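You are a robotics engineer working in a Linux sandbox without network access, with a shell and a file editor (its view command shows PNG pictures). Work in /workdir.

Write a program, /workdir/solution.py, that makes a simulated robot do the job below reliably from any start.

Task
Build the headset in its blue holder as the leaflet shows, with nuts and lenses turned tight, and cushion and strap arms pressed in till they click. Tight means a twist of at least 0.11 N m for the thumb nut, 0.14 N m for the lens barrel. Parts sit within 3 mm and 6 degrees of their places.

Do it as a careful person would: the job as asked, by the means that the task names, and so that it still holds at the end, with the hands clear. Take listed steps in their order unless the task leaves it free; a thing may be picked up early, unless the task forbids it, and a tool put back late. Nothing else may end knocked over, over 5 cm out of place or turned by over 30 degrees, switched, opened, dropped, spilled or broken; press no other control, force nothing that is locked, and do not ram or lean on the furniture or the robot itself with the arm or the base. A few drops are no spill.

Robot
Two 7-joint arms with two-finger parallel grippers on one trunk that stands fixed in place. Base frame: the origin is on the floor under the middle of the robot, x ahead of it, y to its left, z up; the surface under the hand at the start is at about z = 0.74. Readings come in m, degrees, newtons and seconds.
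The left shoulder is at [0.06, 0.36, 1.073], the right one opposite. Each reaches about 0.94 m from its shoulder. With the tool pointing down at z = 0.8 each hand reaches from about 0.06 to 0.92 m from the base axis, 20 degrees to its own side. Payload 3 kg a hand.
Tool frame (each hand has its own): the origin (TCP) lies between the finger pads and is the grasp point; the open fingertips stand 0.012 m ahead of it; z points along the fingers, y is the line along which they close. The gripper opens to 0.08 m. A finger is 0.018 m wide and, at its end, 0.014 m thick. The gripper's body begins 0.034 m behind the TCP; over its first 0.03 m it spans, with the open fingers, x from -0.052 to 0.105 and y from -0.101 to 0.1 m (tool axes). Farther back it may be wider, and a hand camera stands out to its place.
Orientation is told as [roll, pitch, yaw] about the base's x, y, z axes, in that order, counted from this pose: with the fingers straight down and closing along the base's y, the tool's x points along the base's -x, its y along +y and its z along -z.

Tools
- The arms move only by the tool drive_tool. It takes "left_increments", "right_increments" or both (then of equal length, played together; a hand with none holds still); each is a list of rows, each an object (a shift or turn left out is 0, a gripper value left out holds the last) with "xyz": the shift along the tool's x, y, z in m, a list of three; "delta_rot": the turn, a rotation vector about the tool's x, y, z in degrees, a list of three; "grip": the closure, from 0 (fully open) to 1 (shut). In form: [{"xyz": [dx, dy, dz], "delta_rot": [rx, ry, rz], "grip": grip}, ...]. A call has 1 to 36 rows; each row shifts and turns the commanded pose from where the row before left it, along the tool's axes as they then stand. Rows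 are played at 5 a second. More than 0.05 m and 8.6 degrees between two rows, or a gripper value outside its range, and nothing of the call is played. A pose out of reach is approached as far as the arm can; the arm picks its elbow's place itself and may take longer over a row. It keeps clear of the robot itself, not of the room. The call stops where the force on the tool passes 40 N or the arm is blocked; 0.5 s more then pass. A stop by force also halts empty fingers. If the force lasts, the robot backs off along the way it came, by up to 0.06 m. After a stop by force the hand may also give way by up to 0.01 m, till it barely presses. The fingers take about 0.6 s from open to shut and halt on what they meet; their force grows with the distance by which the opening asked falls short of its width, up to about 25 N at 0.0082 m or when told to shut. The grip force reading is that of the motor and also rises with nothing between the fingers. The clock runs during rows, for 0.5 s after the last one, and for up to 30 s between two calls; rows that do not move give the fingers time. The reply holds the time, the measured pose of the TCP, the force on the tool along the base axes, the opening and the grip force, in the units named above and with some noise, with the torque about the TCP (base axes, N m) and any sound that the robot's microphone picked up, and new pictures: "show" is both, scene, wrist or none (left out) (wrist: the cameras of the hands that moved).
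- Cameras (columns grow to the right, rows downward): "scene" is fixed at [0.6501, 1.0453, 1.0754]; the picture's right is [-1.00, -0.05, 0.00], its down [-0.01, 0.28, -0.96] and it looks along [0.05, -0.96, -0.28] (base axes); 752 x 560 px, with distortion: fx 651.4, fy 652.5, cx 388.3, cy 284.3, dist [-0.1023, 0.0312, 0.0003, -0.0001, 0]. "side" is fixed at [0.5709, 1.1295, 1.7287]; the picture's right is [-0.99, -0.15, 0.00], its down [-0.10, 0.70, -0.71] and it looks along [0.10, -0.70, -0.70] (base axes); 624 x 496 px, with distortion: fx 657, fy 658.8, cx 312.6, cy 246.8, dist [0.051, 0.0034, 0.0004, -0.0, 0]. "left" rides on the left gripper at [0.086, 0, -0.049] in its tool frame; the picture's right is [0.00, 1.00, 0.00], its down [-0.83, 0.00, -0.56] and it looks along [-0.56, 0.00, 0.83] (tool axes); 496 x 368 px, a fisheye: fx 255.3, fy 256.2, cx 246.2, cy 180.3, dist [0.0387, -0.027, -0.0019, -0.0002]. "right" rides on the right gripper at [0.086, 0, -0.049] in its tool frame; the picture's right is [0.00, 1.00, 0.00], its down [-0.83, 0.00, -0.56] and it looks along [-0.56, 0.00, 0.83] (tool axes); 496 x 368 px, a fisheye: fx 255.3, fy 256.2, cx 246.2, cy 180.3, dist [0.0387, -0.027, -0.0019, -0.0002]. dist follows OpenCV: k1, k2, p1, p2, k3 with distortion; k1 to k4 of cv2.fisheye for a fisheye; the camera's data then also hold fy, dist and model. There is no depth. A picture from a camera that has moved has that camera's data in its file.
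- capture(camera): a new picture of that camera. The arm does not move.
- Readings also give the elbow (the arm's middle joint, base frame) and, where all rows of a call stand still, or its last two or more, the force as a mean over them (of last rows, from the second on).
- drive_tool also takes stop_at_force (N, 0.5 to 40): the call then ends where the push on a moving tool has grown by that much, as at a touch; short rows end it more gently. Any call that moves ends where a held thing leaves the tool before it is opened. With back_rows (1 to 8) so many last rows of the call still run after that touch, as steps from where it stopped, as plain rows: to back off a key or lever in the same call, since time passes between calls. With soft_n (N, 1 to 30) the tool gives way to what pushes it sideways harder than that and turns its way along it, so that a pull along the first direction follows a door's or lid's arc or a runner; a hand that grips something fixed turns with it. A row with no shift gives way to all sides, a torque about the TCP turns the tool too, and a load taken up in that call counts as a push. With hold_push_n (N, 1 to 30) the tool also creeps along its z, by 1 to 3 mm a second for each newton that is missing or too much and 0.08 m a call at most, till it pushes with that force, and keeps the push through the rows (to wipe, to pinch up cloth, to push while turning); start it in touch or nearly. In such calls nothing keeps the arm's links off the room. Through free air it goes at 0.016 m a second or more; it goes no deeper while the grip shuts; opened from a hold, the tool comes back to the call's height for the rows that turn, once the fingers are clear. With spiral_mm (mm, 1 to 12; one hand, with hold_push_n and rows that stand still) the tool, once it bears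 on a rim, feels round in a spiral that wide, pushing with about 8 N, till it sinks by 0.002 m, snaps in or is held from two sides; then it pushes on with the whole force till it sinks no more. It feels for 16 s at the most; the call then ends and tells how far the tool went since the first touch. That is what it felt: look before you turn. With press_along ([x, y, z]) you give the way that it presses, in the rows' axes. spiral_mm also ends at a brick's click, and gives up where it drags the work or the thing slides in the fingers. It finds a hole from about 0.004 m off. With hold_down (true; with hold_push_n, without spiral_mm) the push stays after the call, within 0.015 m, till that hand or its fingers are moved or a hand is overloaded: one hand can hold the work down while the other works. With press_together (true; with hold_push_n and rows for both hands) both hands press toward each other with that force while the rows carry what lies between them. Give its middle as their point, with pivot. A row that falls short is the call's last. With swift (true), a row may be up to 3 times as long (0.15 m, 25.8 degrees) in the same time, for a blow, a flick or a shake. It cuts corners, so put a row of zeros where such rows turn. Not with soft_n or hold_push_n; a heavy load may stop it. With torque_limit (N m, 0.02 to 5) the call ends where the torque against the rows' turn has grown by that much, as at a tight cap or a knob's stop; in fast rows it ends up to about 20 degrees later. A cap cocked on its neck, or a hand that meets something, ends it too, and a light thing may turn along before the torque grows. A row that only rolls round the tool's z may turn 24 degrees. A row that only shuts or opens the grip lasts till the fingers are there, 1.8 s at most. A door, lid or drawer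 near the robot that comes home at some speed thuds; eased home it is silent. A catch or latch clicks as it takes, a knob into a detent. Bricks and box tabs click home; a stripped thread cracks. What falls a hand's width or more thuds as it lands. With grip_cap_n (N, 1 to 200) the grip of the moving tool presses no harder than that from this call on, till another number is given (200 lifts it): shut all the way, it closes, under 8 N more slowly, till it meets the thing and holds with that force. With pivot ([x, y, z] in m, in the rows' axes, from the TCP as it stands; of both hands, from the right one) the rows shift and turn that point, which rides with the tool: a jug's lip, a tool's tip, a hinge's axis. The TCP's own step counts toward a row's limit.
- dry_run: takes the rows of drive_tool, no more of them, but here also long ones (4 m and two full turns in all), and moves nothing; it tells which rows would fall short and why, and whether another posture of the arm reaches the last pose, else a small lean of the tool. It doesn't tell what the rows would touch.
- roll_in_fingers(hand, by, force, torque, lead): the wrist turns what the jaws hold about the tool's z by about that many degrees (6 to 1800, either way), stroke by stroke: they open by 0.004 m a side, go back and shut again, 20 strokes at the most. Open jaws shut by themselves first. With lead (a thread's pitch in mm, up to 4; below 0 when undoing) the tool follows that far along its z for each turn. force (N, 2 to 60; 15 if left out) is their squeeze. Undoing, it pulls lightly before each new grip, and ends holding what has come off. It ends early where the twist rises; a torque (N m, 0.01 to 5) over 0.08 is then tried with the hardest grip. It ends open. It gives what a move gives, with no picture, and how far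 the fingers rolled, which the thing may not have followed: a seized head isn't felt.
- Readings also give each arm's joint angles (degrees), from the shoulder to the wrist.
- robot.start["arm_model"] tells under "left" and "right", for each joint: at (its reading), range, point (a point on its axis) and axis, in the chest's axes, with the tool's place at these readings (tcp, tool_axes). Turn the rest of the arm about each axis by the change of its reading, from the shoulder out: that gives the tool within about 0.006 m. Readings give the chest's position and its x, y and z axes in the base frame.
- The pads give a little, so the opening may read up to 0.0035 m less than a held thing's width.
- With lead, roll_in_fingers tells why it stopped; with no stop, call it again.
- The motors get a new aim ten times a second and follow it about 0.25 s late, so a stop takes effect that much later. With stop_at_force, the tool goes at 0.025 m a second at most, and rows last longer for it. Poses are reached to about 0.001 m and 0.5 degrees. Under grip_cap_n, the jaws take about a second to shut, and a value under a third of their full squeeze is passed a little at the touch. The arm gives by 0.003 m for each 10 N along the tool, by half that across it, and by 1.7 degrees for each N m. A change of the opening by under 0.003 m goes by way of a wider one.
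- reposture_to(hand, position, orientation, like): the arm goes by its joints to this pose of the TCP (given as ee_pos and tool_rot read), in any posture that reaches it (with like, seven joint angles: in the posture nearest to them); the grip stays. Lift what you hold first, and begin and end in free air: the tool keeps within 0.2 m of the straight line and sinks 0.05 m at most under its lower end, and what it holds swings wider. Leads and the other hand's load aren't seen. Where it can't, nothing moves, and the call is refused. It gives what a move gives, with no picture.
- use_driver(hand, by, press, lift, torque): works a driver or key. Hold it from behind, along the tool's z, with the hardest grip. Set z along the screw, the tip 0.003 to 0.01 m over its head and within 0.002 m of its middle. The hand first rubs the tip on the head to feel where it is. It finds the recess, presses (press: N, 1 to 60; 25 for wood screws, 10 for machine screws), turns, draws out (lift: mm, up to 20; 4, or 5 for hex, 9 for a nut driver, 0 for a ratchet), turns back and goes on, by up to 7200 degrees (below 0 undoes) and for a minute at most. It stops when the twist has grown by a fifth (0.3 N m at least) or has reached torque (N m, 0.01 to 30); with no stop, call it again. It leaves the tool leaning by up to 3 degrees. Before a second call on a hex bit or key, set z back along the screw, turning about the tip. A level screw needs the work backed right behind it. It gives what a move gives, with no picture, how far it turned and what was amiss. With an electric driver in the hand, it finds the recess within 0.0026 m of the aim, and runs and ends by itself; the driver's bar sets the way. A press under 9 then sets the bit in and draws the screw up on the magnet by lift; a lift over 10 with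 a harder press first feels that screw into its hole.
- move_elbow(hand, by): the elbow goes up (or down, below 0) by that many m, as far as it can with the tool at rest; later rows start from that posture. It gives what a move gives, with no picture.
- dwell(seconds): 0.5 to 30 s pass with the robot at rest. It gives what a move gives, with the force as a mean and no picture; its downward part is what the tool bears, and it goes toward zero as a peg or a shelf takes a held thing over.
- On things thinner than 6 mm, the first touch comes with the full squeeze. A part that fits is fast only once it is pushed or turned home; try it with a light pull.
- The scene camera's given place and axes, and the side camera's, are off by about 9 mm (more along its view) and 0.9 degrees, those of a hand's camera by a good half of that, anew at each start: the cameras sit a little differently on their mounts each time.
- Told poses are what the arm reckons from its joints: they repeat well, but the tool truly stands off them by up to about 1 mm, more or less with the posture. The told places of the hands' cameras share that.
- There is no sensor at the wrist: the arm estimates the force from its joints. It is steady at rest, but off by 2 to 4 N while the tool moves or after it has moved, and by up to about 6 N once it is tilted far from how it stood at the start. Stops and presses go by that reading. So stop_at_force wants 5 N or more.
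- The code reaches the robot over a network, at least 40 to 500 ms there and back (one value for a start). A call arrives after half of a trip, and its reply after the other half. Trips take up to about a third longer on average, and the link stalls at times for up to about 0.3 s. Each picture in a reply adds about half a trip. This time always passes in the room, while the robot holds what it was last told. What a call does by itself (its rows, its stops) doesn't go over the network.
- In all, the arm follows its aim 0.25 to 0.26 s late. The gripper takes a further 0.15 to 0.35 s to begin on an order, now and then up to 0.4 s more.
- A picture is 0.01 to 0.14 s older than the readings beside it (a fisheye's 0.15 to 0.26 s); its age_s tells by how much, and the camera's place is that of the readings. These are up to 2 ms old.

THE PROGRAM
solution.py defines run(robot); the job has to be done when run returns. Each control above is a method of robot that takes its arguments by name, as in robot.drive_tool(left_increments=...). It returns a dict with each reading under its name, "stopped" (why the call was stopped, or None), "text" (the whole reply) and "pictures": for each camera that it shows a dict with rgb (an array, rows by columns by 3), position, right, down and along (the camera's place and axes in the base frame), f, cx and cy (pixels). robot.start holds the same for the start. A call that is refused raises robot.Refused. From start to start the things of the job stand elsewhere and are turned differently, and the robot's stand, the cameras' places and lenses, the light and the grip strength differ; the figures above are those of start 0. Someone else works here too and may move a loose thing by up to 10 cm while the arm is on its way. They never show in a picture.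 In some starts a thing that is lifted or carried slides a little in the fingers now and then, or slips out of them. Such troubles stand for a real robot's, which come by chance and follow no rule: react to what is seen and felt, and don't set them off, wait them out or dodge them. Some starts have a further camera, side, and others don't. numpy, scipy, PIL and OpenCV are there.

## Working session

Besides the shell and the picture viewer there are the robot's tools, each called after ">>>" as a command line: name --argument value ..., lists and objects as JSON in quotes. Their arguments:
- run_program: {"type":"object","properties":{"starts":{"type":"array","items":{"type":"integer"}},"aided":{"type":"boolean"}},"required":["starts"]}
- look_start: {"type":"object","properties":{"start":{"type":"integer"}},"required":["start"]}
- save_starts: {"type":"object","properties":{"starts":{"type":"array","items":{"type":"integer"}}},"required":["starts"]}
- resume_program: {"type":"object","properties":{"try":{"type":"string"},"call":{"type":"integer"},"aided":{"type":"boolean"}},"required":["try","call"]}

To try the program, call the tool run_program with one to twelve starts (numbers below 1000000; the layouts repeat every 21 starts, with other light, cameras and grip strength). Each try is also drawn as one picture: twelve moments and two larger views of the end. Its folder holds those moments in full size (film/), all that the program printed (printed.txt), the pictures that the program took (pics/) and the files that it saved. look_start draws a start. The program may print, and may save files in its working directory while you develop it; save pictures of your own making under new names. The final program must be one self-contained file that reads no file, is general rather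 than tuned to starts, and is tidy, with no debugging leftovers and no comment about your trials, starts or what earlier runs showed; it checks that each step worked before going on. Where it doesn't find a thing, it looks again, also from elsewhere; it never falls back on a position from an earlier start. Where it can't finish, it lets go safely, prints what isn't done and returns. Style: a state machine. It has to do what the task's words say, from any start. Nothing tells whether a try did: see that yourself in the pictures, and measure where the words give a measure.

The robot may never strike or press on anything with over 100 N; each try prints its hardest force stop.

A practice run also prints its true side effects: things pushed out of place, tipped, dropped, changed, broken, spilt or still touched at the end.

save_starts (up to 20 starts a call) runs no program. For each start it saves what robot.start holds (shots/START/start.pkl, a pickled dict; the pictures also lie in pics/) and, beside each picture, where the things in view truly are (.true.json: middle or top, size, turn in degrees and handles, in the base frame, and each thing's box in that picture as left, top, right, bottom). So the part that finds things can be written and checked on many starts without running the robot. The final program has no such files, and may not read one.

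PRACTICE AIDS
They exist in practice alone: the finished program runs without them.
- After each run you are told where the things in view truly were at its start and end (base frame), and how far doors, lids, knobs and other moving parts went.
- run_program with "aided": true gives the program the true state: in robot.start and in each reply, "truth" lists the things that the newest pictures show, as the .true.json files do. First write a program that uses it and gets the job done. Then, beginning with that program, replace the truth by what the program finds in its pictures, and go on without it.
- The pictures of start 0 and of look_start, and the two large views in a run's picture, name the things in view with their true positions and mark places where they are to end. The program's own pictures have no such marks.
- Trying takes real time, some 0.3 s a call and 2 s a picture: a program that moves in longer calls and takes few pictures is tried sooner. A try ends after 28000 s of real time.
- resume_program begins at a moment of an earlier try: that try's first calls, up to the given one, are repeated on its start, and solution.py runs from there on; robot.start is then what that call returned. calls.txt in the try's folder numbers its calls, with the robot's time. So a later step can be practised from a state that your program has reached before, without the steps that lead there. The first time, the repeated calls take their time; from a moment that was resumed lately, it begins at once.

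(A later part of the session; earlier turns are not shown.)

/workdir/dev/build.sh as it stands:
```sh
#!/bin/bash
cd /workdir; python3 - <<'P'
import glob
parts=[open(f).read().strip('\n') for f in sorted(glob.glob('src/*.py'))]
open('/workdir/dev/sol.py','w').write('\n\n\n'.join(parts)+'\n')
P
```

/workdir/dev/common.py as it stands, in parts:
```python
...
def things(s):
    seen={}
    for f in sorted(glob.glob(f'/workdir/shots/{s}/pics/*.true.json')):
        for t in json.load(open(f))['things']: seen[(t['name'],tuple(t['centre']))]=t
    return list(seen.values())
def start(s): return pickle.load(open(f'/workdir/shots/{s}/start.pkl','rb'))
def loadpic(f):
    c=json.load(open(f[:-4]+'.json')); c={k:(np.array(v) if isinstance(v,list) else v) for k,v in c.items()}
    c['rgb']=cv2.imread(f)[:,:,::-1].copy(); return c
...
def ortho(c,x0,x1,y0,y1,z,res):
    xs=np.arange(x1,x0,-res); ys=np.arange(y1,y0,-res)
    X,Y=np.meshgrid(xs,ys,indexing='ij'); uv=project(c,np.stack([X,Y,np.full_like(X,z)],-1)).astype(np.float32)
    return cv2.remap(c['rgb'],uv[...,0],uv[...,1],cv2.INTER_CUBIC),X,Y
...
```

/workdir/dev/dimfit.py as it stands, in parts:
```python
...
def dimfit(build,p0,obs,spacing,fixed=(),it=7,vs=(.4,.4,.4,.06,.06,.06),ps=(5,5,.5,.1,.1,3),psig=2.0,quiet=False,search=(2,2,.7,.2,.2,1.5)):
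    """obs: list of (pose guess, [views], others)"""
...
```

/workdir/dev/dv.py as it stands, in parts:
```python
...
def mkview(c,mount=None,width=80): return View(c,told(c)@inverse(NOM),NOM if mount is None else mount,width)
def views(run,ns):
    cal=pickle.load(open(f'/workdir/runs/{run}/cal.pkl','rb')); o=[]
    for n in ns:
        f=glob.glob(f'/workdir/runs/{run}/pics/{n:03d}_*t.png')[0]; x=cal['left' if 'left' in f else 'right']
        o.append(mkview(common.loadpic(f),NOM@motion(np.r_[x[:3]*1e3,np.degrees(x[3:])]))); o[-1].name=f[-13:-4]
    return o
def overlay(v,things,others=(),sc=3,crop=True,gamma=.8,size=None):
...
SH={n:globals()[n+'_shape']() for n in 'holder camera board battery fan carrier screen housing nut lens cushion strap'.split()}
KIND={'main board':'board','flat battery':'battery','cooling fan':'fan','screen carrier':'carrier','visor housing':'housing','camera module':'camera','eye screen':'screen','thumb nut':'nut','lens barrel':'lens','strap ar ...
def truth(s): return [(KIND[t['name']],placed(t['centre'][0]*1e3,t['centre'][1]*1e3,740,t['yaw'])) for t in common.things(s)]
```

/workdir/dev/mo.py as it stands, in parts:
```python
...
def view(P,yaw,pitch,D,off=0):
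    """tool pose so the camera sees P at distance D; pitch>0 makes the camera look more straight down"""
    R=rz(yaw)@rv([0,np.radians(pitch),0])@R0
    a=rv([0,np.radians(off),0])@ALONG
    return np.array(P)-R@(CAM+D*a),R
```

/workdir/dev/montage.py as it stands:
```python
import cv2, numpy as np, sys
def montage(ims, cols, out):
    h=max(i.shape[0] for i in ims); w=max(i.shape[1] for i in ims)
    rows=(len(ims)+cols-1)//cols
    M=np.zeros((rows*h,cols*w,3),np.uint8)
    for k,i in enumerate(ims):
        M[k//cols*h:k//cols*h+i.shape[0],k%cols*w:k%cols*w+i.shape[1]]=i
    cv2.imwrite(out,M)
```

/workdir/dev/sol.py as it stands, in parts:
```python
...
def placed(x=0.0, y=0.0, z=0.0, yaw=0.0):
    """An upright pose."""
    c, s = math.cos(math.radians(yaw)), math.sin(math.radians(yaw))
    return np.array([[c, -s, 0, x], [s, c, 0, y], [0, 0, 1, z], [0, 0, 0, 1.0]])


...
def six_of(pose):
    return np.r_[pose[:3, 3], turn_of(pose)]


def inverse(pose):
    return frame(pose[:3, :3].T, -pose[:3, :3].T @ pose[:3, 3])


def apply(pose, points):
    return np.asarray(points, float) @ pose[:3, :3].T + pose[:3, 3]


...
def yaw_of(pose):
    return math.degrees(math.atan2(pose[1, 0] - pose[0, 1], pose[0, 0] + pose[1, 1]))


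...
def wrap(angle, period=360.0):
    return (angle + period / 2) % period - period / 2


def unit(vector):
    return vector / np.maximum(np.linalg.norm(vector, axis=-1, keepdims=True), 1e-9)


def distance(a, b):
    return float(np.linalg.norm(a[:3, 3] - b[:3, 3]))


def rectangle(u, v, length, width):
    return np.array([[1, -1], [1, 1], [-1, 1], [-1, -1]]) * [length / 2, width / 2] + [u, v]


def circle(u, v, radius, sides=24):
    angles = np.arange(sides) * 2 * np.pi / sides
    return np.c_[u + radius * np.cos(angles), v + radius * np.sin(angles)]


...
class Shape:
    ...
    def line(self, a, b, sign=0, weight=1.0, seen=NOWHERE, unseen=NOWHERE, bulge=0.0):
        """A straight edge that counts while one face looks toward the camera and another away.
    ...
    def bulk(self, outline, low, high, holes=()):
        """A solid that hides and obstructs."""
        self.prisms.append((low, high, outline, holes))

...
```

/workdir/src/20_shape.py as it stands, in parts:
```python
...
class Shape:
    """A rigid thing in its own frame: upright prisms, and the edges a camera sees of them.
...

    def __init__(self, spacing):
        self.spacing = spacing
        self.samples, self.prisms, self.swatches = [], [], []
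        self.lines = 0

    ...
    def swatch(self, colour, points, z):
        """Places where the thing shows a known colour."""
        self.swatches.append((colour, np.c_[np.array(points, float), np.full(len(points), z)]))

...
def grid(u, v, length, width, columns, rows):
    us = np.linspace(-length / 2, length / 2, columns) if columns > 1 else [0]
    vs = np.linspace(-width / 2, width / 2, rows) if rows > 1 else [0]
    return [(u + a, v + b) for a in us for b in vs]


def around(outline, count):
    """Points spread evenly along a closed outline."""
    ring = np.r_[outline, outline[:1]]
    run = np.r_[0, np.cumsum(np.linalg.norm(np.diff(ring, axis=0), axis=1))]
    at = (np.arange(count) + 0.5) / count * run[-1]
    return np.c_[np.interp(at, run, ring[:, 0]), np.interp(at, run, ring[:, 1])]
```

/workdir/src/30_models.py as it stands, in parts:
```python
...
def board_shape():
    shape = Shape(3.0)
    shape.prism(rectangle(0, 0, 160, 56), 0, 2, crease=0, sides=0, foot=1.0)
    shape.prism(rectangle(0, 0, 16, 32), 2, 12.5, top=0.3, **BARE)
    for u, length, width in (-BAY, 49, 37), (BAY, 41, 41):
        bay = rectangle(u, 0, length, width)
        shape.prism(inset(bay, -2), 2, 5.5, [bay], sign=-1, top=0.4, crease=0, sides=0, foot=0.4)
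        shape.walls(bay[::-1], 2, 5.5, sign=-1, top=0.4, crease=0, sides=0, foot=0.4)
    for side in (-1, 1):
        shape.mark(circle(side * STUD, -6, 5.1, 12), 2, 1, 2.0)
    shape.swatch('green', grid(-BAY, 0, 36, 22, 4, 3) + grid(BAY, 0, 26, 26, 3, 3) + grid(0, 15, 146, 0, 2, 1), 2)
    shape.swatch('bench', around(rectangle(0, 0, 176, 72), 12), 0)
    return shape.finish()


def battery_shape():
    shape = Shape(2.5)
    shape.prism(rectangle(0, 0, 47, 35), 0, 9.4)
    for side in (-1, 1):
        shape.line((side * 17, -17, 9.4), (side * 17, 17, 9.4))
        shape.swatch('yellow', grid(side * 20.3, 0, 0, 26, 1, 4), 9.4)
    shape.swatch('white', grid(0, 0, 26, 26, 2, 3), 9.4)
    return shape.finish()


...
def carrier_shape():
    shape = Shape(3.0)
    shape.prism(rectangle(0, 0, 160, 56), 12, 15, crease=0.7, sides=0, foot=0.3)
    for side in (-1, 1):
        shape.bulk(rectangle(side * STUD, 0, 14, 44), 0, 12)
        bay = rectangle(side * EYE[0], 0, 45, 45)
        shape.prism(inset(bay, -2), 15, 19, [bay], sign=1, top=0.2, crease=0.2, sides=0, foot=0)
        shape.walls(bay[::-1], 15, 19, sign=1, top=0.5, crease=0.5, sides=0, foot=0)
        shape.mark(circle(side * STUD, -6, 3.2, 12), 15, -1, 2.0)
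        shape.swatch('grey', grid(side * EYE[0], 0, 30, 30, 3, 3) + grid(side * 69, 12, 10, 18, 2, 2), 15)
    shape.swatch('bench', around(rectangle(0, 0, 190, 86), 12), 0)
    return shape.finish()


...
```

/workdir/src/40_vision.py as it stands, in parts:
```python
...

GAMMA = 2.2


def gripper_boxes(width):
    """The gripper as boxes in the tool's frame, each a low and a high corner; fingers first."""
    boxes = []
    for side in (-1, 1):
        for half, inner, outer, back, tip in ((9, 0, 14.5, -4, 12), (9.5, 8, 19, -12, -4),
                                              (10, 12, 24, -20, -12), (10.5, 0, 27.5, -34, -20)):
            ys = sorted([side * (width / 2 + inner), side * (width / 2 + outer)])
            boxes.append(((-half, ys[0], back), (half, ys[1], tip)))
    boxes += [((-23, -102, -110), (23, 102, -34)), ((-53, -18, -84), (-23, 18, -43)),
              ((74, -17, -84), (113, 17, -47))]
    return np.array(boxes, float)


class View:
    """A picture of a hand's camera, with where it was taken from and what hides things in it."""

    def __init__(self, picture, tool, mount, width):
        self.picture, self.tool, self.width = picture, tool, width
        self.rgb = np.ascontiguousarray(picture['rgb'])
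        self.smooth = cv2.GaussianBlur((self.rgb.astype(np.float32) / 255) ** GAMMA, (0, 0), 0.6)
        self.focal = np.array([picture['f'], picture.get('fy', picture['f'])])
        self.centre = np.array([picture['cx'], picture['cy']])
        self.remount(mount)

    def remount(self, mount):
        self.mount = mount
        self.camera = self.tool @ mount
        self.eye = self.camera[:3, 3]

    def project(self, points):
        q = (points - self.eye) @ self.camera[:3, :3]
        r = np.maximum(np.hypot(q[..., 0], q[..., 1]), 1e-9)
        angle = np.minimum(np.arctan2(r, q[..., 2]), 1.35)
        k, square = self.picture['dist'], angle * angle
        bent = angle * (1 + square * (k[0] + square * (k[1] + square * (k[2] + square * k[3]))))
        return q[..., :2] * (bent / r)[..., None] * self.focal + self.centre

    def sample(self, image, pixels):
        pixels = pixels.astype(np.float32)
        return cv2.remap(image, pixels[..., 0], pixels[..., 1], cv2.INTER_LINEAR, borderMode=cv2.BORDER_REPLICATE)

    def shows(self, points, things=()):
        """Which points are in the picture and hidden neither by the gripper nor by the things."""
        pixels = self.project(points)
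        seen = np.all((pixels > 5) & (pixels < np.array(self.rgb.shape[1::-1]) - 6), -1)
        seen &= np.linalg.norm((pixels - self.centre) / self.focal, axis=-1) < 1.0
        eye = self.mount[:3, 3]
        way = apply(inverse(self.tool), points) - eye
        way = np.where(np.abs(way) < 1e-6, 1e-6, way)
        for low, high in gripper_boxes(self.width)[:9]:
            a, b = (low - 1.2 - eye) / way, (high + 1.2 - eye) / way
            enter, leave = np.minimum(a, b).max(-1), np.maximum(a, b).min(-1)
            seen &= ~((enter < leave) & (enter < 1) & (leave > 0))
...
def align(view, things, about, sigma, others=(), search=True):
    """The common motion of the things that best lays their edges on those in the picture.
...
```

```bash
cd /workdir && python3 - <<'E'
p='src/20_shape.py'; s=open(p).read()
s=s.replace('''    def __init__(self, spacing):
        self.spacing = spacing
''','''    def __init__(self, spacing, period=360):
        """spacing lies between edge samples; after a turn by the period (0: any) it is the same."""
        self.spacing, self.period = spacing, period
''')
s=s.replace('''        self.swatches.append((colour, np.c_[np.array(points, float), np.full(len(points), z)]))''','''        self.swatches.setdefault(colour, []).extend((u, v, z) for u, v in points)''')
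s=s.replace("self.samples, self.prisms, self.swatches = [], [], []","self.samples, self.prisms, self.swatches = [], [], {}")
open(p,'w').write(s)
p='src/30_models.py'; s=open(p).read()
for n,per in dict(camera=90,battery=180,fan=90,screen=90,nut=0,lens=0).items():
    i=s.index('def %s_shape'%n); j=s.index(')\n',s.index('Shape(',i)); s=s[:j]+', %d'%per+s[j:]
s=s.replace("shape.swatch('yellow', grid(side * 20.3","shape.swatch('brass', grid(side * 20.3")
s=s.replace('''    shape.swatch('bench', around(rectangle(0, 0, 176, 72), 12), 0)''','''    shape.swatch('bench', around(rectangle(0, 0, 172, 68), 16), 0)''')
s=s.replace("around(rectangle(0, 0, 190, 86), 12)","around(rectangle(0, 0, 184, 80), 16)")
open(p,'w').write(s)
p='src/40_vision.py'; s=open(p).read()
s=s.replace('''GAMMA = 2.2
''','''GAMMA = 2.2
# Colours as logarithms of brightness, red to green and blue to green, all against the bench's:
# where the colour lies when it is dull, where when it glares, and how far it scatters.
COLOURS = {
    'bench': ((-0.5, -0.01, 0.01), (0.2, 0.0, 0.0), (0.12, 0.025, 0.03)),
    'blue': ((-0.75, -0.5, 0.5), (-0.15, -0.22, 0.24), (0.25, 0.07, 0.08)),
    'brass': ((-0.4, 0.21, -0.85), (0.45, 0.04, -0.27), (0.3, 0.05, 0.11)),
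    'dark': ((-1.9, -0.04, 0.07), (-0.55, -0.04, 0.07), (0.2, 0.06, 0.07)),
    'foam': ((-0.5, -0.05, 0.09), (-0.05, -0.05, 0.09), (0.15, 0.03, 0.04)),
    'green': ((-0.75, -0.72, -0.28), (-0.25, -0.3, -0.1), (0.25, 0.1, 0.08)),
    'grey': ((-0.15, -0.05, 0.09), (0.25, -0.05, 0.08), (0.12, 0.025, 0.03)),
    'navy': ((-1.4, -0.26, 0.6), (-0.5, -0.08, 0.2), (0.3, 0.07, 0.08)),
    'orange': ((-0.45, 0.38, -0.46), (0.1, 0.2, -0.16), (0.22, 0.05, 0.07)),
    'teal': ((-0.5, -0.3, 0.17), (0.1, -0.16, 0.12), (0.2, 0.05, 0.05)),
    'white': ((0.2, -0.03, 0.05), (0.6, 0.0, 0.0), (0.1, 0.04, 0.05)),
}
BENCH_Z = 740.0
BENCH_LOW, BENCH_HIGH = np.array([490.0, -520.0]), np.array([950.0, 660.0])


def plane_points(low, high, step, z):
    """A level grid of points, indexed by x and y."""
    x, y = np.meshgrid(np.arange(low[0], high[0], step), np.arange(low[1], high[1], step), indexing='ij')
    return np.stack([x, y, np.full(x.shape, z)], -1)
''')
s=s.replace('''        self.remount(mount)

    def remount''','''        self.remount(mount)
        self.tones, self.maps = None, {}

    def likeness(self, colour):
        """A map of how much the picture looks like one of the colours, from 0 to 1."""
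        if self.tones is None:
            logs = np.log(cv2.GaussianBlur(self.rgb.astype(np.float32), (0, 0), 0.7) + 6)
            tones = np.dstack([logs.mean(-1), logs[..., 0] - logs[..., 1], logs[..., 2] - logs[..., 1]])
            points = plane_points(BENCH_LOW, BENCH_HIGH, 8, BENCH_Z).reshape(-1, 3)
            points = points[self.shows(points)]
            points = points[np.argsort(np.linalg.norm(points - self.eye, axis=1))[:2500]]
            bench = self.sample(tones, self.project(points)[None])[0] if len(points) else tones[180]
            self.tones = tones - np.median(bench, 0)
        if colour not in self.maps:
            dull, glaring, scatter = np.array(COLOURS[colour], np.float32)
            off, span = (self.tones - dull) / scatter, (glaring - dull) / scatter
            off -= np.clip(off @ span / (span @ span), 0, 1)[..., None] * span
            self.maps[colour] = 1 / (1 + np.sum(off * off, -1) / 6) ** 3
        return self.maps[colour]

    def colour_match(self, shape, pose, others=()):
        """How well the colours of a thing at this pose are borne out."""
        shares = []
        for colour, points in shape.swatches.items():
            points = apply(pose, points)
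            values = self.sample(self.likeness(colour), self.project(points)[None])[0]
            shares.append(np.where(self.shows(points, others), values, 0.25).mean())
        return float(np.prod(shares) ** (1 / len(shares)))

    def remount''')
s+='''

def colour_peaks(view, shape, z, low, high, count):
    """The upright poses between two corners of the bench where a thing's colours match best."""
    step = 2.0 if shape.radius < 40 else 3.5
    rim = int((shape.radius + 20) / step) + 2
    low, high = np.maximum(low, view.eye[:2] - 520), np.minimum(high, view.eye[:2] + 520)
    if np.any(high - low < 2 * step):
        return []
    cells = plane_points(low - rim * step, high + rim * step, step, z)
    size = np.array(cells.shape[:2]) - 2 * rim
    seen = view.shows(cells[::3, ::3].reshape(-1, 3)).reshape(cells[::3, ::3].shape[:2])
    seen = np.repeat(np.repeat(seen, 3, 0), 3, 1)[:cells.shape[0], :cells.shape[1]]
    layers = {}
    for colour, points in shape.swatches.items():
        for height in {point[2] for point in points}:
            values = view.sample(view.likeness(colour), view.project(cells + [0, 0, height]))
            layers[colour, height] = np.where(seen, values, np.float32(0.15))
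    yaws = np.arange(0, max(shape.period, 1), min(15.0, math.degrees(1.6 * step / shape.radius)))
    best, best_yaw = np.zeros(size, np.float32), np.zeros(size)
    for yaw in yaws:
        match = np.ones(size, np.float32)
        for colour, points in shape.swatches.items():
            total = np.zeros(size, np.float32)
            for (i, j), point in zip(np.rint(apply(placed(yaw=yaw), points)[:, :2] / step).astype(int) + rim, points):
                total += layers[colour, point[2]][i:i + size[0], j:j + size[1]]
            match *= total / len(points)
        best_yaw[match > best] = yaw
        best = np.maximum(best, match)
    best = cv2.GaussianBlur(best, (0, 0), 0.8) ** (1 / len(shape.swatches))
    peaks = []
    for _ in range(count):
        i, j = np.unravel_index(best.argmax(), size)
        if best[i, j] < 0.3:
            break
        peaks.append(placed(*cells[i + rim, j + rim], best_yaw[i, j]))
        cv2.circle(best, (int(j), int(i)), int(min(shape.radius + 5, 30) / step), 0, -1)
    return peaks


Sighting = collections.namedtuple('Sighting', 'merit pose')
LYING = (2.5, 2.5, 0.3, 0.1, 0.1, 5.0)


def sighting(view, shape, guess, sigma, others=()):
    """A thing's pose near a guess, and how well its edges and colours bear it out."""
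    sigma = np.array(sigma, float)
    sigma[5] = min(sigma[5], math.degrees(sigma[0] / shape.radius)) if shape.period else 0.01
    fit = align(view, [(shape, guess)], guess, sigma, others)
    pose = fit.change @ guess
    return Sighting(fit.support * view.colour_match(shape, pose, others), pose)


def sightings(view, shape, z, low=BENCH_LOW, high=BENCH_HIGH, count=3, sigma=LYING, others=()):
    """Where the picture shows such a thing lying between two corners of the bench, best first."""
    turns = {0: [0], 90: [0, 22, 45, 67], 180: [0], 360: [0, 180]}[shape.period]
    found = [max((sighting(view, shape, guess @ placed(yaw=yaw), sigma, others) for yaw in turns),
                 key=lambda seen: seen.merit) for guess in colour_peaks(view, shape, z, low, high, count)]
    return sorted(found, key=lambda seen: -seen.merit)
'''
open(p,'w').write(s)
E
dev/build.sh
cat > dev/t9.py <<'E'
from dv import *
import time
from collections import defaultdict
R=defaultdict(list); t0=time.time()
for s in range(0,21,2):
    TT=truth(s); T=[(SH[k],p) for k,p in TT]
    for h in 'left','right':
        v=mkview(common.loadpic(f'/workdir/shots/{s}/pics/000_{h}.png'))
        r=sightings(v,SH['holder'],740,count=1,sigma=(4,4,4,.5,.5,3))
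        if r:
            pts=apply(r[0].pose,SH['holder'].swatches['blue']); print(s,h,round(r[0].merit,2),six_of(r[0].pose),np.median(v.sample(v.tones,v.project(pts)[None])[0],0))
        f=align(v,T,v.camera,(4,4,4,.5,.5,.5)); v.remount(inverse(v.tool)@inverse(f.change)@v.camera)
        for k in set(KIND.values()):
            r=sightings(v,SH[k],740); P=[p for n,p in TT if n==k]
            for p in P:
                if not v.shows(apply(p,SH[k].points)).mean()>.9 or np.linalg.norm(p[:3,3]-v.eye)>480: continue
                m=[x for x in r if distance(x.pose,p)<8]
                R[k,'true'].append((m[0].merit,distance(m[0].pose,p),abs(wrap(yaw_of(m[0].pose)-yaw_of(p),SH[k].period or 1e-3))) if m else (0,0,0))
            R[k,'false']+=[(x.merit,0,0) for x in r if min(distance(x.pose,p) for p in P)>=8]
print(time.time()-t0)
for k in sorted(R):
    X=np.array(R[k]).reshape(-1,3)
    if k[1]=='true': print(k,len(X),'merit',np.sort(X[:,0])[:5],'med %.2f'%np.median(X[:,0]),'d',np.sort(X[:,1])[-3:],'yaw',np.sort(X[:,2])[-3:])
    else: print(k,len(X),np.sort(X[:,0])[-6:])
E
cd dev; time python3 t9.py
```

```text
0 left 0.45 [762.47  95.46 743.43  -0.    -0.2  -90.44] [-0.3  -0.29  0.34]
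0 right 0.48 [768.26 105.16 746.49   0.68   0.28 -89.82] [-0.28 -0.28  0.33]
2 left 0.51 [747.76  41.93 743.91  -0.11  -0.4  -91.5 ] [-0.35 -0.29  0.34]
2 right 0.46 [756.73  53.95 742.44   0.48   0.1  -89.72] [-0.3  -0.29  0.33]
4 left 0.52 [758.17 -49.84 736.35  -0.23   0.03 -89.67] [-0.37 -0.3   0.35]
4 right 0.47 [761.41 -49.31 740.07  -0.01   0.01 -89.75] [-0.28 -0.29  0.33]
6 left 0.65 [759.18  50.58 749.54  -0.03  -0.74 -90.12] [-0.24 -0.3   0.33]
6 right 0.63 [762.13  47.51 736.81  -0.35  -0.2  -90.28] [-0.29 -0.29  0.33]
8 left 0.32 [768.39  91.45 742.88  -0.02  -0.33 -90.07] [-0.34 -0.31  0.35]
8 right 0.4 [765.81  89.95 740.3   -0.09   0.01 -90.04] [-0.3  -0.27  0.33]
10 left 0.59 [753.13 -55.54 744.9   -0.16  -0.63 -90.5 ] [-0.32 -0.3   0.35]
10 right 0.61 [760.47 -47.94 738.74   0.08  -0.06 -90.54] [-0.29 -0.28  0.33]
12 left 0.33 [760.39 -58.34 742.53  -0.05  -0.27 -89.8 ] [-0.32 -0.29  0.33]
12 right 0.46 [763.13 -44.36 743.03   0.35  -0.1  -89.38] [-0.22 -0.27  0.31]
14 left 0.55 [756.   -49.86 737.26  -0.09   0.03 -89.54] [-0.36 -0.29  0.33]
14 right 0.51 [755.8  -47.87 734.85  -0.16   0.19 -89.87] [-0.23 -0.3   0.34]
16 left 0.56 [759.29 146.73 734.87   0.04   0.38 -90.45] [-0.33 -0.3   0.33]
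16 right 0.39 [760.43 156.36 742.25   0.18   0.03 -88.98] [-0.31 -0.26  0.32]
18 left 0.09 [ 796.86  149.01  737.07    0.05    0.13 -179.41] [-0.4  -0.1   0.14]
18 right 0.31 [763.5  115.39 742.82   0.43  -0.1  -89.29] [-0.3  -0.31  0.34]
20 left 0.5 [765.6   -2.33 742.25  -0.19  -0.42 -90.22] [-0.32 -0.28  0.32]
20 right 0.43 [756.38  -4.16 731.8   -0.41  -0.01 -90.32] [-0.25 -0.25  0.3 ]
55.42156529426575
('battery', 'false') 17 [0.05 0.06 0.06 0.06 0.08 0.11]
('battery', 'true') 7 merit [0.31 0.57 0.59 0.59 0.6 ] med 0.59 d [0.67 0.83 1.11] yaw [0.4  0.45 0.45]
('board', 'false') 47 [0.23 0.23 0.23 0.23 0.24 0.27]
('board', 'true') 9 merit [0.52 0.59 0.6  0.6  0.62] med 0.62 d [0.46 0.59 0.66] yaw [0.42 0.46 0.54]
('camera', 'false') 22 [0.19 0.2  0.21 0.22 0.25 0.26]
('camera', 'true') 18 merit [0.44 0.5  0.5  0.51 0.54] med 0.59 d [1.02 1.28 1.44] yaw [7.97 8.26 9.61]
('carrier', 'false') 56 [0.19 0.2  0.2  0.21 0.21 0.23]
('carrier', 'true') 3 merit [0.38 0.41 0.47] med 0.41 d [0.28 0.34 0.62] yaw [0.03 0.65 0.79]
('cushion', 'false') 53 [0.14 0.14 0.14 0.15 0.17 0.18]
('cushion', 'true') 8 merit [0.4  0.42 0.44 0.49 0.49] med 0.49 d [0.5  1.14 3.55] yaw [0.48 0.97 1.1 ]
('fan', 'false') 51 [0.2  0.21 0.22 0.23 0.23 0.29]
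('fan', 'true') 8 merit [0.66 0.71 0.75 0.76 0.76] med 0.76 d [0.4  0.55 0.87] yaw [0.68 0.84 1.37]
('housing', 'false') 51 [0.11 0.11 0.12 0.13 0.15 0.16]
('housing', 'true') 1 merit [0.63] med 0.63 d [0.89] yaw [0.59]
('lens', 'false') 22 [0.07 0.07 0.07 0.07 0.08 0.14]
('lens', 'true') 18 merit [0.49 0.5  0.55 0.55 0.59] med 0.63 d [1.23 1.63 1.74] yaw [0. 0. 0.]
('nut', 'false') 44 [0.17 0.18 0.18 0.2  0.21 0.24]
('nut', 'true') 20 merit [0.   0.39 0.41 0.41 0.44] med 0.57 d [1.03 1.19 1.23] yaw [0. 0. 0.]
('screen', 'false') 36 [0.12 0.12 0.13 0.13 0.14 0.22]
('screen', 'true') 15 merit [0.48 0.48 0.54 0.57 0.57] med 0.59 d [1.18 1.2  1.75] yaw [1.27 1.4  1.52]
('strap', 'false') 24 [0.12 0.14 0.16 0.16 0.18 0.19]
('strap', 'true') 33 merit [0.   0.   0.45 0.46 0.47] med 0.60 d [1.17 1.58 2.11] yaw [0.74 0.88 5.74]
real	0m56.507s
user	1m47.681s
sys	0m1.167s
```

```bash
cd /workdir && sed -i "s/'blue': .*/'blue': ((-0.6, -0.34, 0.39), (-0.05, -0.2, 0.22), (0.2, 0.05, 0.06)),/" src/40_vision.py && dev/build.sh && cd dev && cat > t10.py <<'E'
from dv import *
st=common.start(3); print([k for k in st]); print(st['text'][-600:]); print({k:(v if k!='rgb' else 0) for k,v in st['pictures']['left'].items()})
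print(st['arm_model']['left'])
for s in range(0,40,3):
    st=common.start(s); print(s,st['chest position'],st['chest axes'][0],st['left_ee_pos'],st['right_ee_pos'],common.things(s)[0]['foot_top_z'])
ims=[]
for s in range(0,21,2):
    c=common.loadpic(f'/workdir/shots/{s}/pics/000_side.png'); im,X,Y=common.ortho(c,.45,1.25,-.65,.8,.74,.0032); im=im[:,:,::-1].copy()
    for x in .9,.95,1.0: cv2.line(im,(0,int((1.25-x)/.0032)),(500,int((1.25-x)/.0032)),(0,0,255),1)
    ims.append(im)
montage(ims,4,'/workdir/v/a.png')
E
python3 t10.py
```

```text
['stopped', 'text', 't', 'left_ee_pos', 'left_tool_rot', 'left_ft_force', 'left_torque', 'left_width', 'left_grasp_force', 'left_joint angles', 'left_elbow', 'right_ee_pos', 'right_tool_rot', 'right_ft_force', 'right_torque', 'right_width', 'right_grasp_force', 'right_joint angles', 'right_elbow', 'chest position', 'chest axes', 'pictures', 'arm_model']
ot: [0.0, 0.0, 0.0]
left_ft_force: [0.0, 0.0, 0.0]
left_torque: [0.0, 0.0, 0.0]
left_width: 0.08
left_grasp_force: 0.1
left_joint angles: [21.2, 0.6, 4.4, 115.6, 0.0, 63.8, 25.6]
left_elbow: [0.1379, 0.3228, 1.3879]
right_ee_pos: [0.598, -0.305, 1.0849]
right_tool_rot: [-0.1, 0.0, 0.0]
right_ft_force: [0.0, 0.0, 0.0]
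right_torque: [0.0, 0.0, 0.0]
right_width: 0.08
right_grasp_force: 0.0
right_joint angles: [4.6, -1.7, 1.3, 118.5, -0.1, 63.2, 5.9]
right_elbow: [0.1329, -0.3521, 1.3911]
chest position: [0.0001, 0.0003, 1.073]
chest axes: [[1.0, -0.0004, 0.0], [0.0004, 1.0, 0.0], [0.0, 0.0, 1.0]]
{'position': array([0.47, 0.12, 1.13]), 'right': array([-0.,  1.,  0.]), 'down': array([ 0.83, -0.  ,  0.56]), 'along': array([ 0.56,  0.  , -0.83]), 'f': 255.3, 'cx': 246.2, 'cy': 180.3, 'fy': 256.2, 'dist': array([ 0.04, -0.03, -0.  , -0.  ]), 'model': 'fisheye', 'age_s': 0.167, 'rgb': 0}
{'at': [21.2, 0.6, 4.39, 115.57, -0.05, 63.83, 25.63], 'range': [[-164.0, 164.0], [-99.0, 99.0], [-164.0, 164.0], [6.0, 174.0], [-164.0, 164.0], [-33.0, 179.0], [-209.0, 119.0]], 'point': [[0.06, 0.36, 0.0], [0.06, 0.36, 0.0], [0.0631, 0.3588, 0.316], [0.1375, 0.3232, 0.3151], [0.4811, 0.1586, 0.2198], [0.4811, 0.1586, 0.2198], [0.5605, 0.1205, 0.1128]], 'axis': [[0.0, 0.0, -1.0], [0.3616, 0.9323, 0.0], [-0.0098, 0.0038, -0.9999], [0.4319, 0.9019, -0.0008], [-0.8093, 0.3879, 0.4411], [0.4322, 0.9018, -0.0001], [0.0, 0.0, 1.0]], 'slides': [False, False, False, False, False, False, False], 'tcp': [0.5605, 0.1205, 0.0128], 'tool_axes': [[-1.0, -0.0003, 0.0], [-0.0003, 1.0, 0.0], [0.0, 0.0, -1.0]]}
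0 [0.0, 0.0001, 1.0728] [1.0, -0.0004, 0.0] [0.4952, 0.2863, 1.0044] [0.5614, -0.1091, 1.0605] [0.74, 0.753]
3 [0.0001, 0.0003, 1.073] [1.0, -0.0004, 0.0] [0.5604, 0.1204, 1.0858] [0.598, -0.305, 1.0849] [0.74, 0.753]
6 [0.0001, 0.0, 1.0732] [1.0, -0.0004, 0.0] [0.5991, 0.2177, 1.0236] [0.6217, -0.2341, 1.0578] [0.74, 0.753]
9 [-0.0001, 0.0, 1.0729] [1.0, 0.0, 0.0] [0.4622, 0.286, 0.9833] [0.4946, -0.1633, 1.0307] [0.74, 0.753]
12 [0.0, 0.0001, 1.073] [1.0, -0.0004, 0.0] [0.5301, 0.1948, 1.0741] [0.5791, -0.2956, 1.0353] [0.74, 0.753]
15 [-0.0001, 0.0003, 1.073] [1.0, -0.0004, 0.0] [0.63, 0.1834, 1.0692] [0.6273, -0.2414, 1.0441] [0.74, 0.753]
18 [-0.0, 0.0, 1.073] [1.0, -0.0004, 0.0] [0.4501, 0.3014, 1.0175] [0.5289, -0.1334, 1.0421] [0.74, 0.753]
21 [0.0001, 0.0001, 1.0731] [1.0, -0.0004, 0.0] [0.4766, 0.2918, 1.0138] [0.5289, -0.1294, 0.9833] [0.74, 0.753]
24 [-0.0001, -0.0, 1.073] [1.0, -0.0004, 0.0] [0.5185, 0.0892, 1.0029] [0.4348, -0.311, 1.0447] [0.74, 0.753]
27 [-0.0001, -0.0001, 1.0732] [1.0, 0.0, 0.0] [0.5168, 0.2913, 1.0392] [0.5232, -0.2367, 1.0466] [0.74, 0.753]
30 [0.0001, -0.0002, 1.0729] [1.0, 0.0, 0.0] [0.5084, 0.2686, 1.0184] [0.6553, -0.1695, 1.0002] [0.74, 0.753]
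33 [0.0001, -0.0002, 1.0731] [1.0, 0.0, 0.0] [0.4922, 0.1831, 1.0392] [0.5041, -0.2723, 1.006] [0.74, 0.753]
36 [0.0, -0.0, 1.0731] [1.0, -0.0004, 0.0] [0.6313, 0.234, 1.0035] [0.5533, -0.2685, 1.0173] [0.74, 0.753]
39 [0.0, 0.0, 1.0731] [1.0, 0.0, 0.0] [0.5333, 0.2529, 1.0517] [0.5192, -0.1307, 0.9993] [0.74, 0.753]
```

View /workdir/v/a.png

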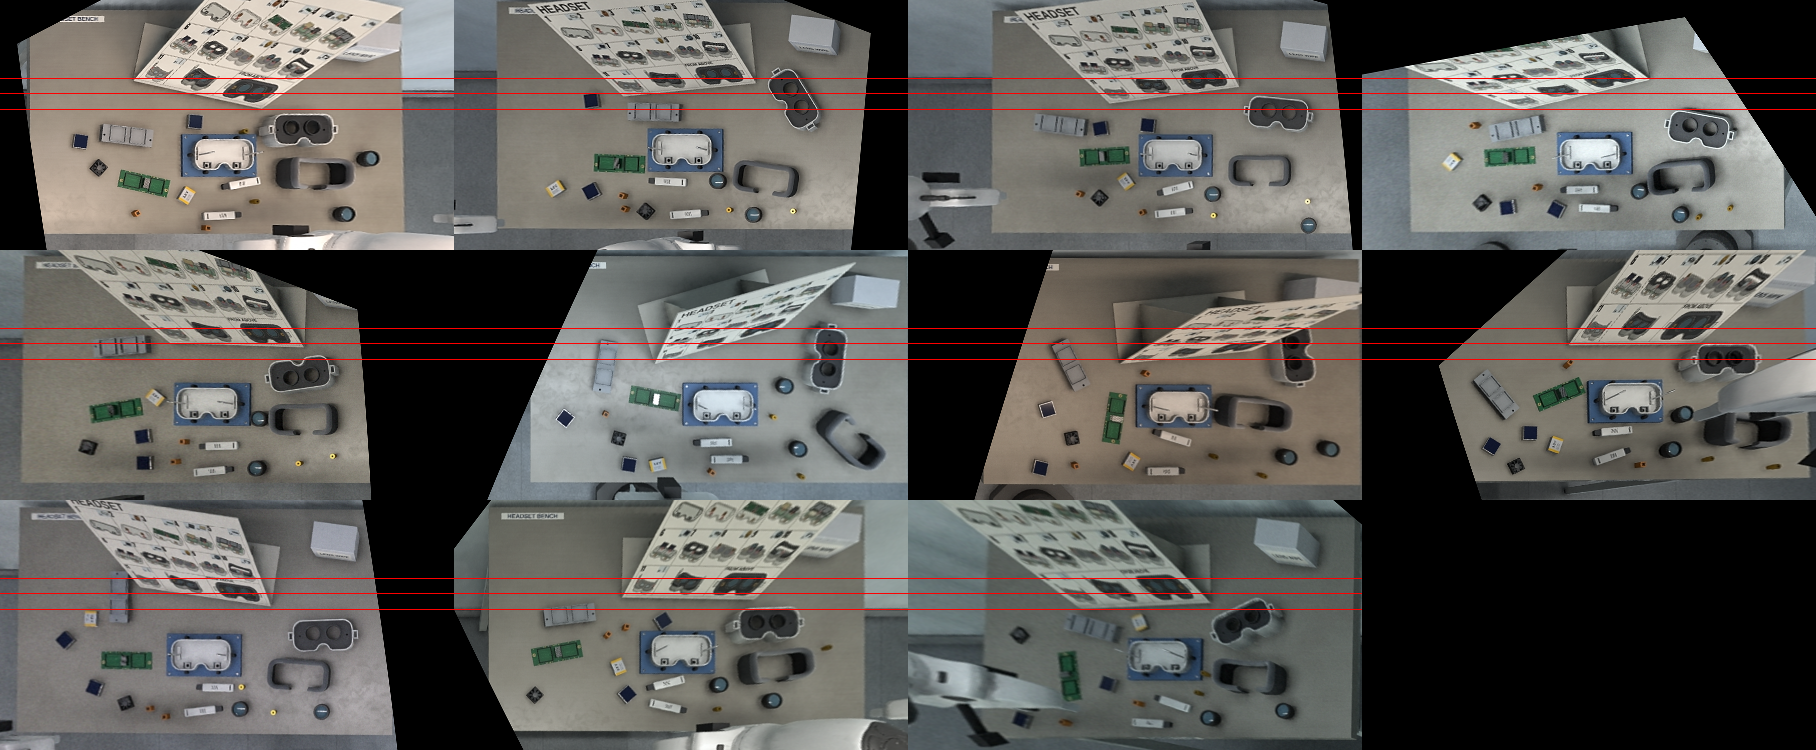

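```bash
cd /workdir/dev && cat > t11.py <<'E'
from dv import *
c=common.loadpic('/workdir/shots/0/pics/000_side.png')
def ray(u,v):
    x=cv2.undistortPoints(np.array([[[u,v]]],float),np.array([[c['f'],0,c['cx']],[0,c['fy'],c['cy']],[0,0,1]]),c['dist'])[0,0]
    return x[0]*c['right']+x[1]*c['down']+c['along']
o=c['position']*1e3
B=[o+ray(*p)*(740-o[2])/ray(*p)[2] for p in [(153,316),(247,183)]]; n=unit(B[1]-B[0]); print(B,np.linalg.norm(B[1]-B[0]))
for b,p in zip(B,[(48,183),(176,76)]):
    r=ray(*p); T=o+r*((b-o)@n)/(r@n); print(T-b,np.linalg.norm(T-b))
for s in range(21):
    print(s,[(t['name'],t['tilt']) for t in common.things(s) if t['tilt'] not in (0,90)],len(common.things(s)),end='; ')
ims=[cv2.imread(f'/workdir/shots/{s}/pics/000_{h}.png') for s,h in [(0,'left'),(2,'left'),(4,'right'),(10,'left'),(12,'right'),(16,'left'),(18,'left'),(20,'right')]]
montage(ims,4,'/workdir/v/a.png')
E
python3 t11.py
```

```text
[array([993.99, 376.55, 740.  ]), array([902.88, -43.53, 740.  ])] 429.84632227023565
[139.32 -30.21 286.48] 319.9917018931114
[143.72 -31.17 250.63] 290.58355248513914
0 [('thumb nut', 5)] 16; 1 [] 16; 2 [] 16; 3 [] 16; 4 [] 16; 5 [] 16; 6 [] 16; 7 [] 16; 8 [] 16; 9 [] 16; 10 [] 16; 11 [] 16; 12 [] 16; 13 [] 16; 14 [] 16; 15 [] 16; 16 [] 16; 17 [] 16; 18 [] 16; 19 [] 16; 20 [] 16; 
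```

View /workdir/v/a.png

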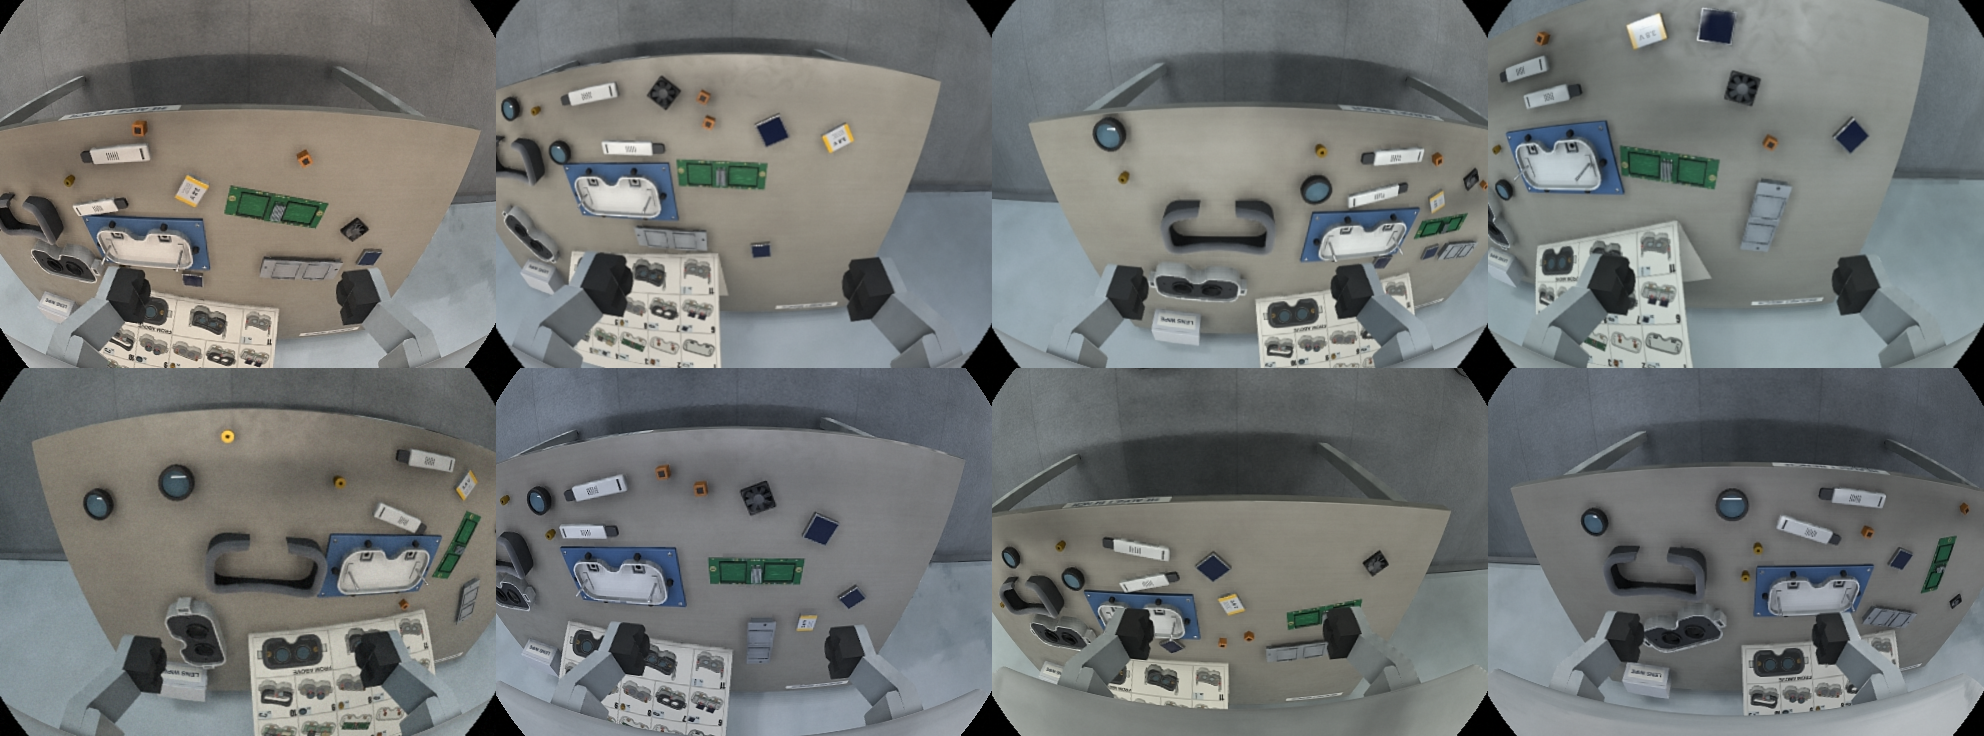

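```bash
cd /workdir && cat > dev/t12.py <<'E'
from dimfit import *
def leaf(s,p):
    a=math.radians(p.lean); top=np.array([0,math.sin(a),math.cos(a)])*p.H
    A,B=np.array([-p.W,0,p.z]),np.array([p.W,0,p.z])
    s.line(A,B,1); s.line(B,B+top,1); s.line(B+top,A+top,1); s.line(A+top,A,1); s.bulk(rectangle(0,30,400,10),0,5)
V=views('006_start0',[33,35,54,66])+[mkview(common.loadpic('/workdir/shots/0/pics/000_left.png'),views('006_start0',[33])[0].mount)]
r=dimfit(leaf,dict(W=210,H=297,lean=28,z=2),[(placed(950,167,740,-102),V)],8,it=12,search=(8,8,.3,.1,.1,1),ps=(12,12,.1,.1,.1,2),psig=6)
for v,T,_ in r:
    v.likeness('bench'); P=apply(T[0][1],[(u,h*.53,h+2) for u in range(-200,201,10) for h in (4,20,40,60)]); P=P[v.shows(P)]
    print(np.percentile(v.sample(v.tones,v.project(P)[None])[0],[30,50,80],axis=0).ravel())
montage([overlay(*x,sc=1.2,crop=False) for x in r[:3]],3,'/workdir/v/a.png')
E
cd dev; python3 t12.py
```

```text
leaf W=209.07(0.36) H=298.60(0.62) lean=30.21(0.17) z=5.00(0.39)
  sup [0.78 0.82 0.76 0.64 0.81] bloom [-0.02 -0.05  0.26 -0.01 -0.11]
  pose [array([ 953.9 ,  165.83,  740.  ,    0.1 ,    0.08, -102.09])] view rms [0.24 0.29 0.51 0.01 0.02 0.02]
[-0.19 -0.05  0.04  0.26 -0.04  0.05  0.37 -0.03  0.08]
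[-0.21 -0.05  0.05  0.24 -0.04  0.05  0.34 -0.04  0.08]
[ 0.36 -0.02  0.    0.49 -0.02  0.    0.61 -0.01  0.01]
[ 0.28 -0.02 -0.01  0.39 -0.01 -0.01  0.59 -0.01  0.  ]
[ 0.04 -0.04  0.04  0.22 -0.04  0.05  0.4  -0.04  0.06]
```

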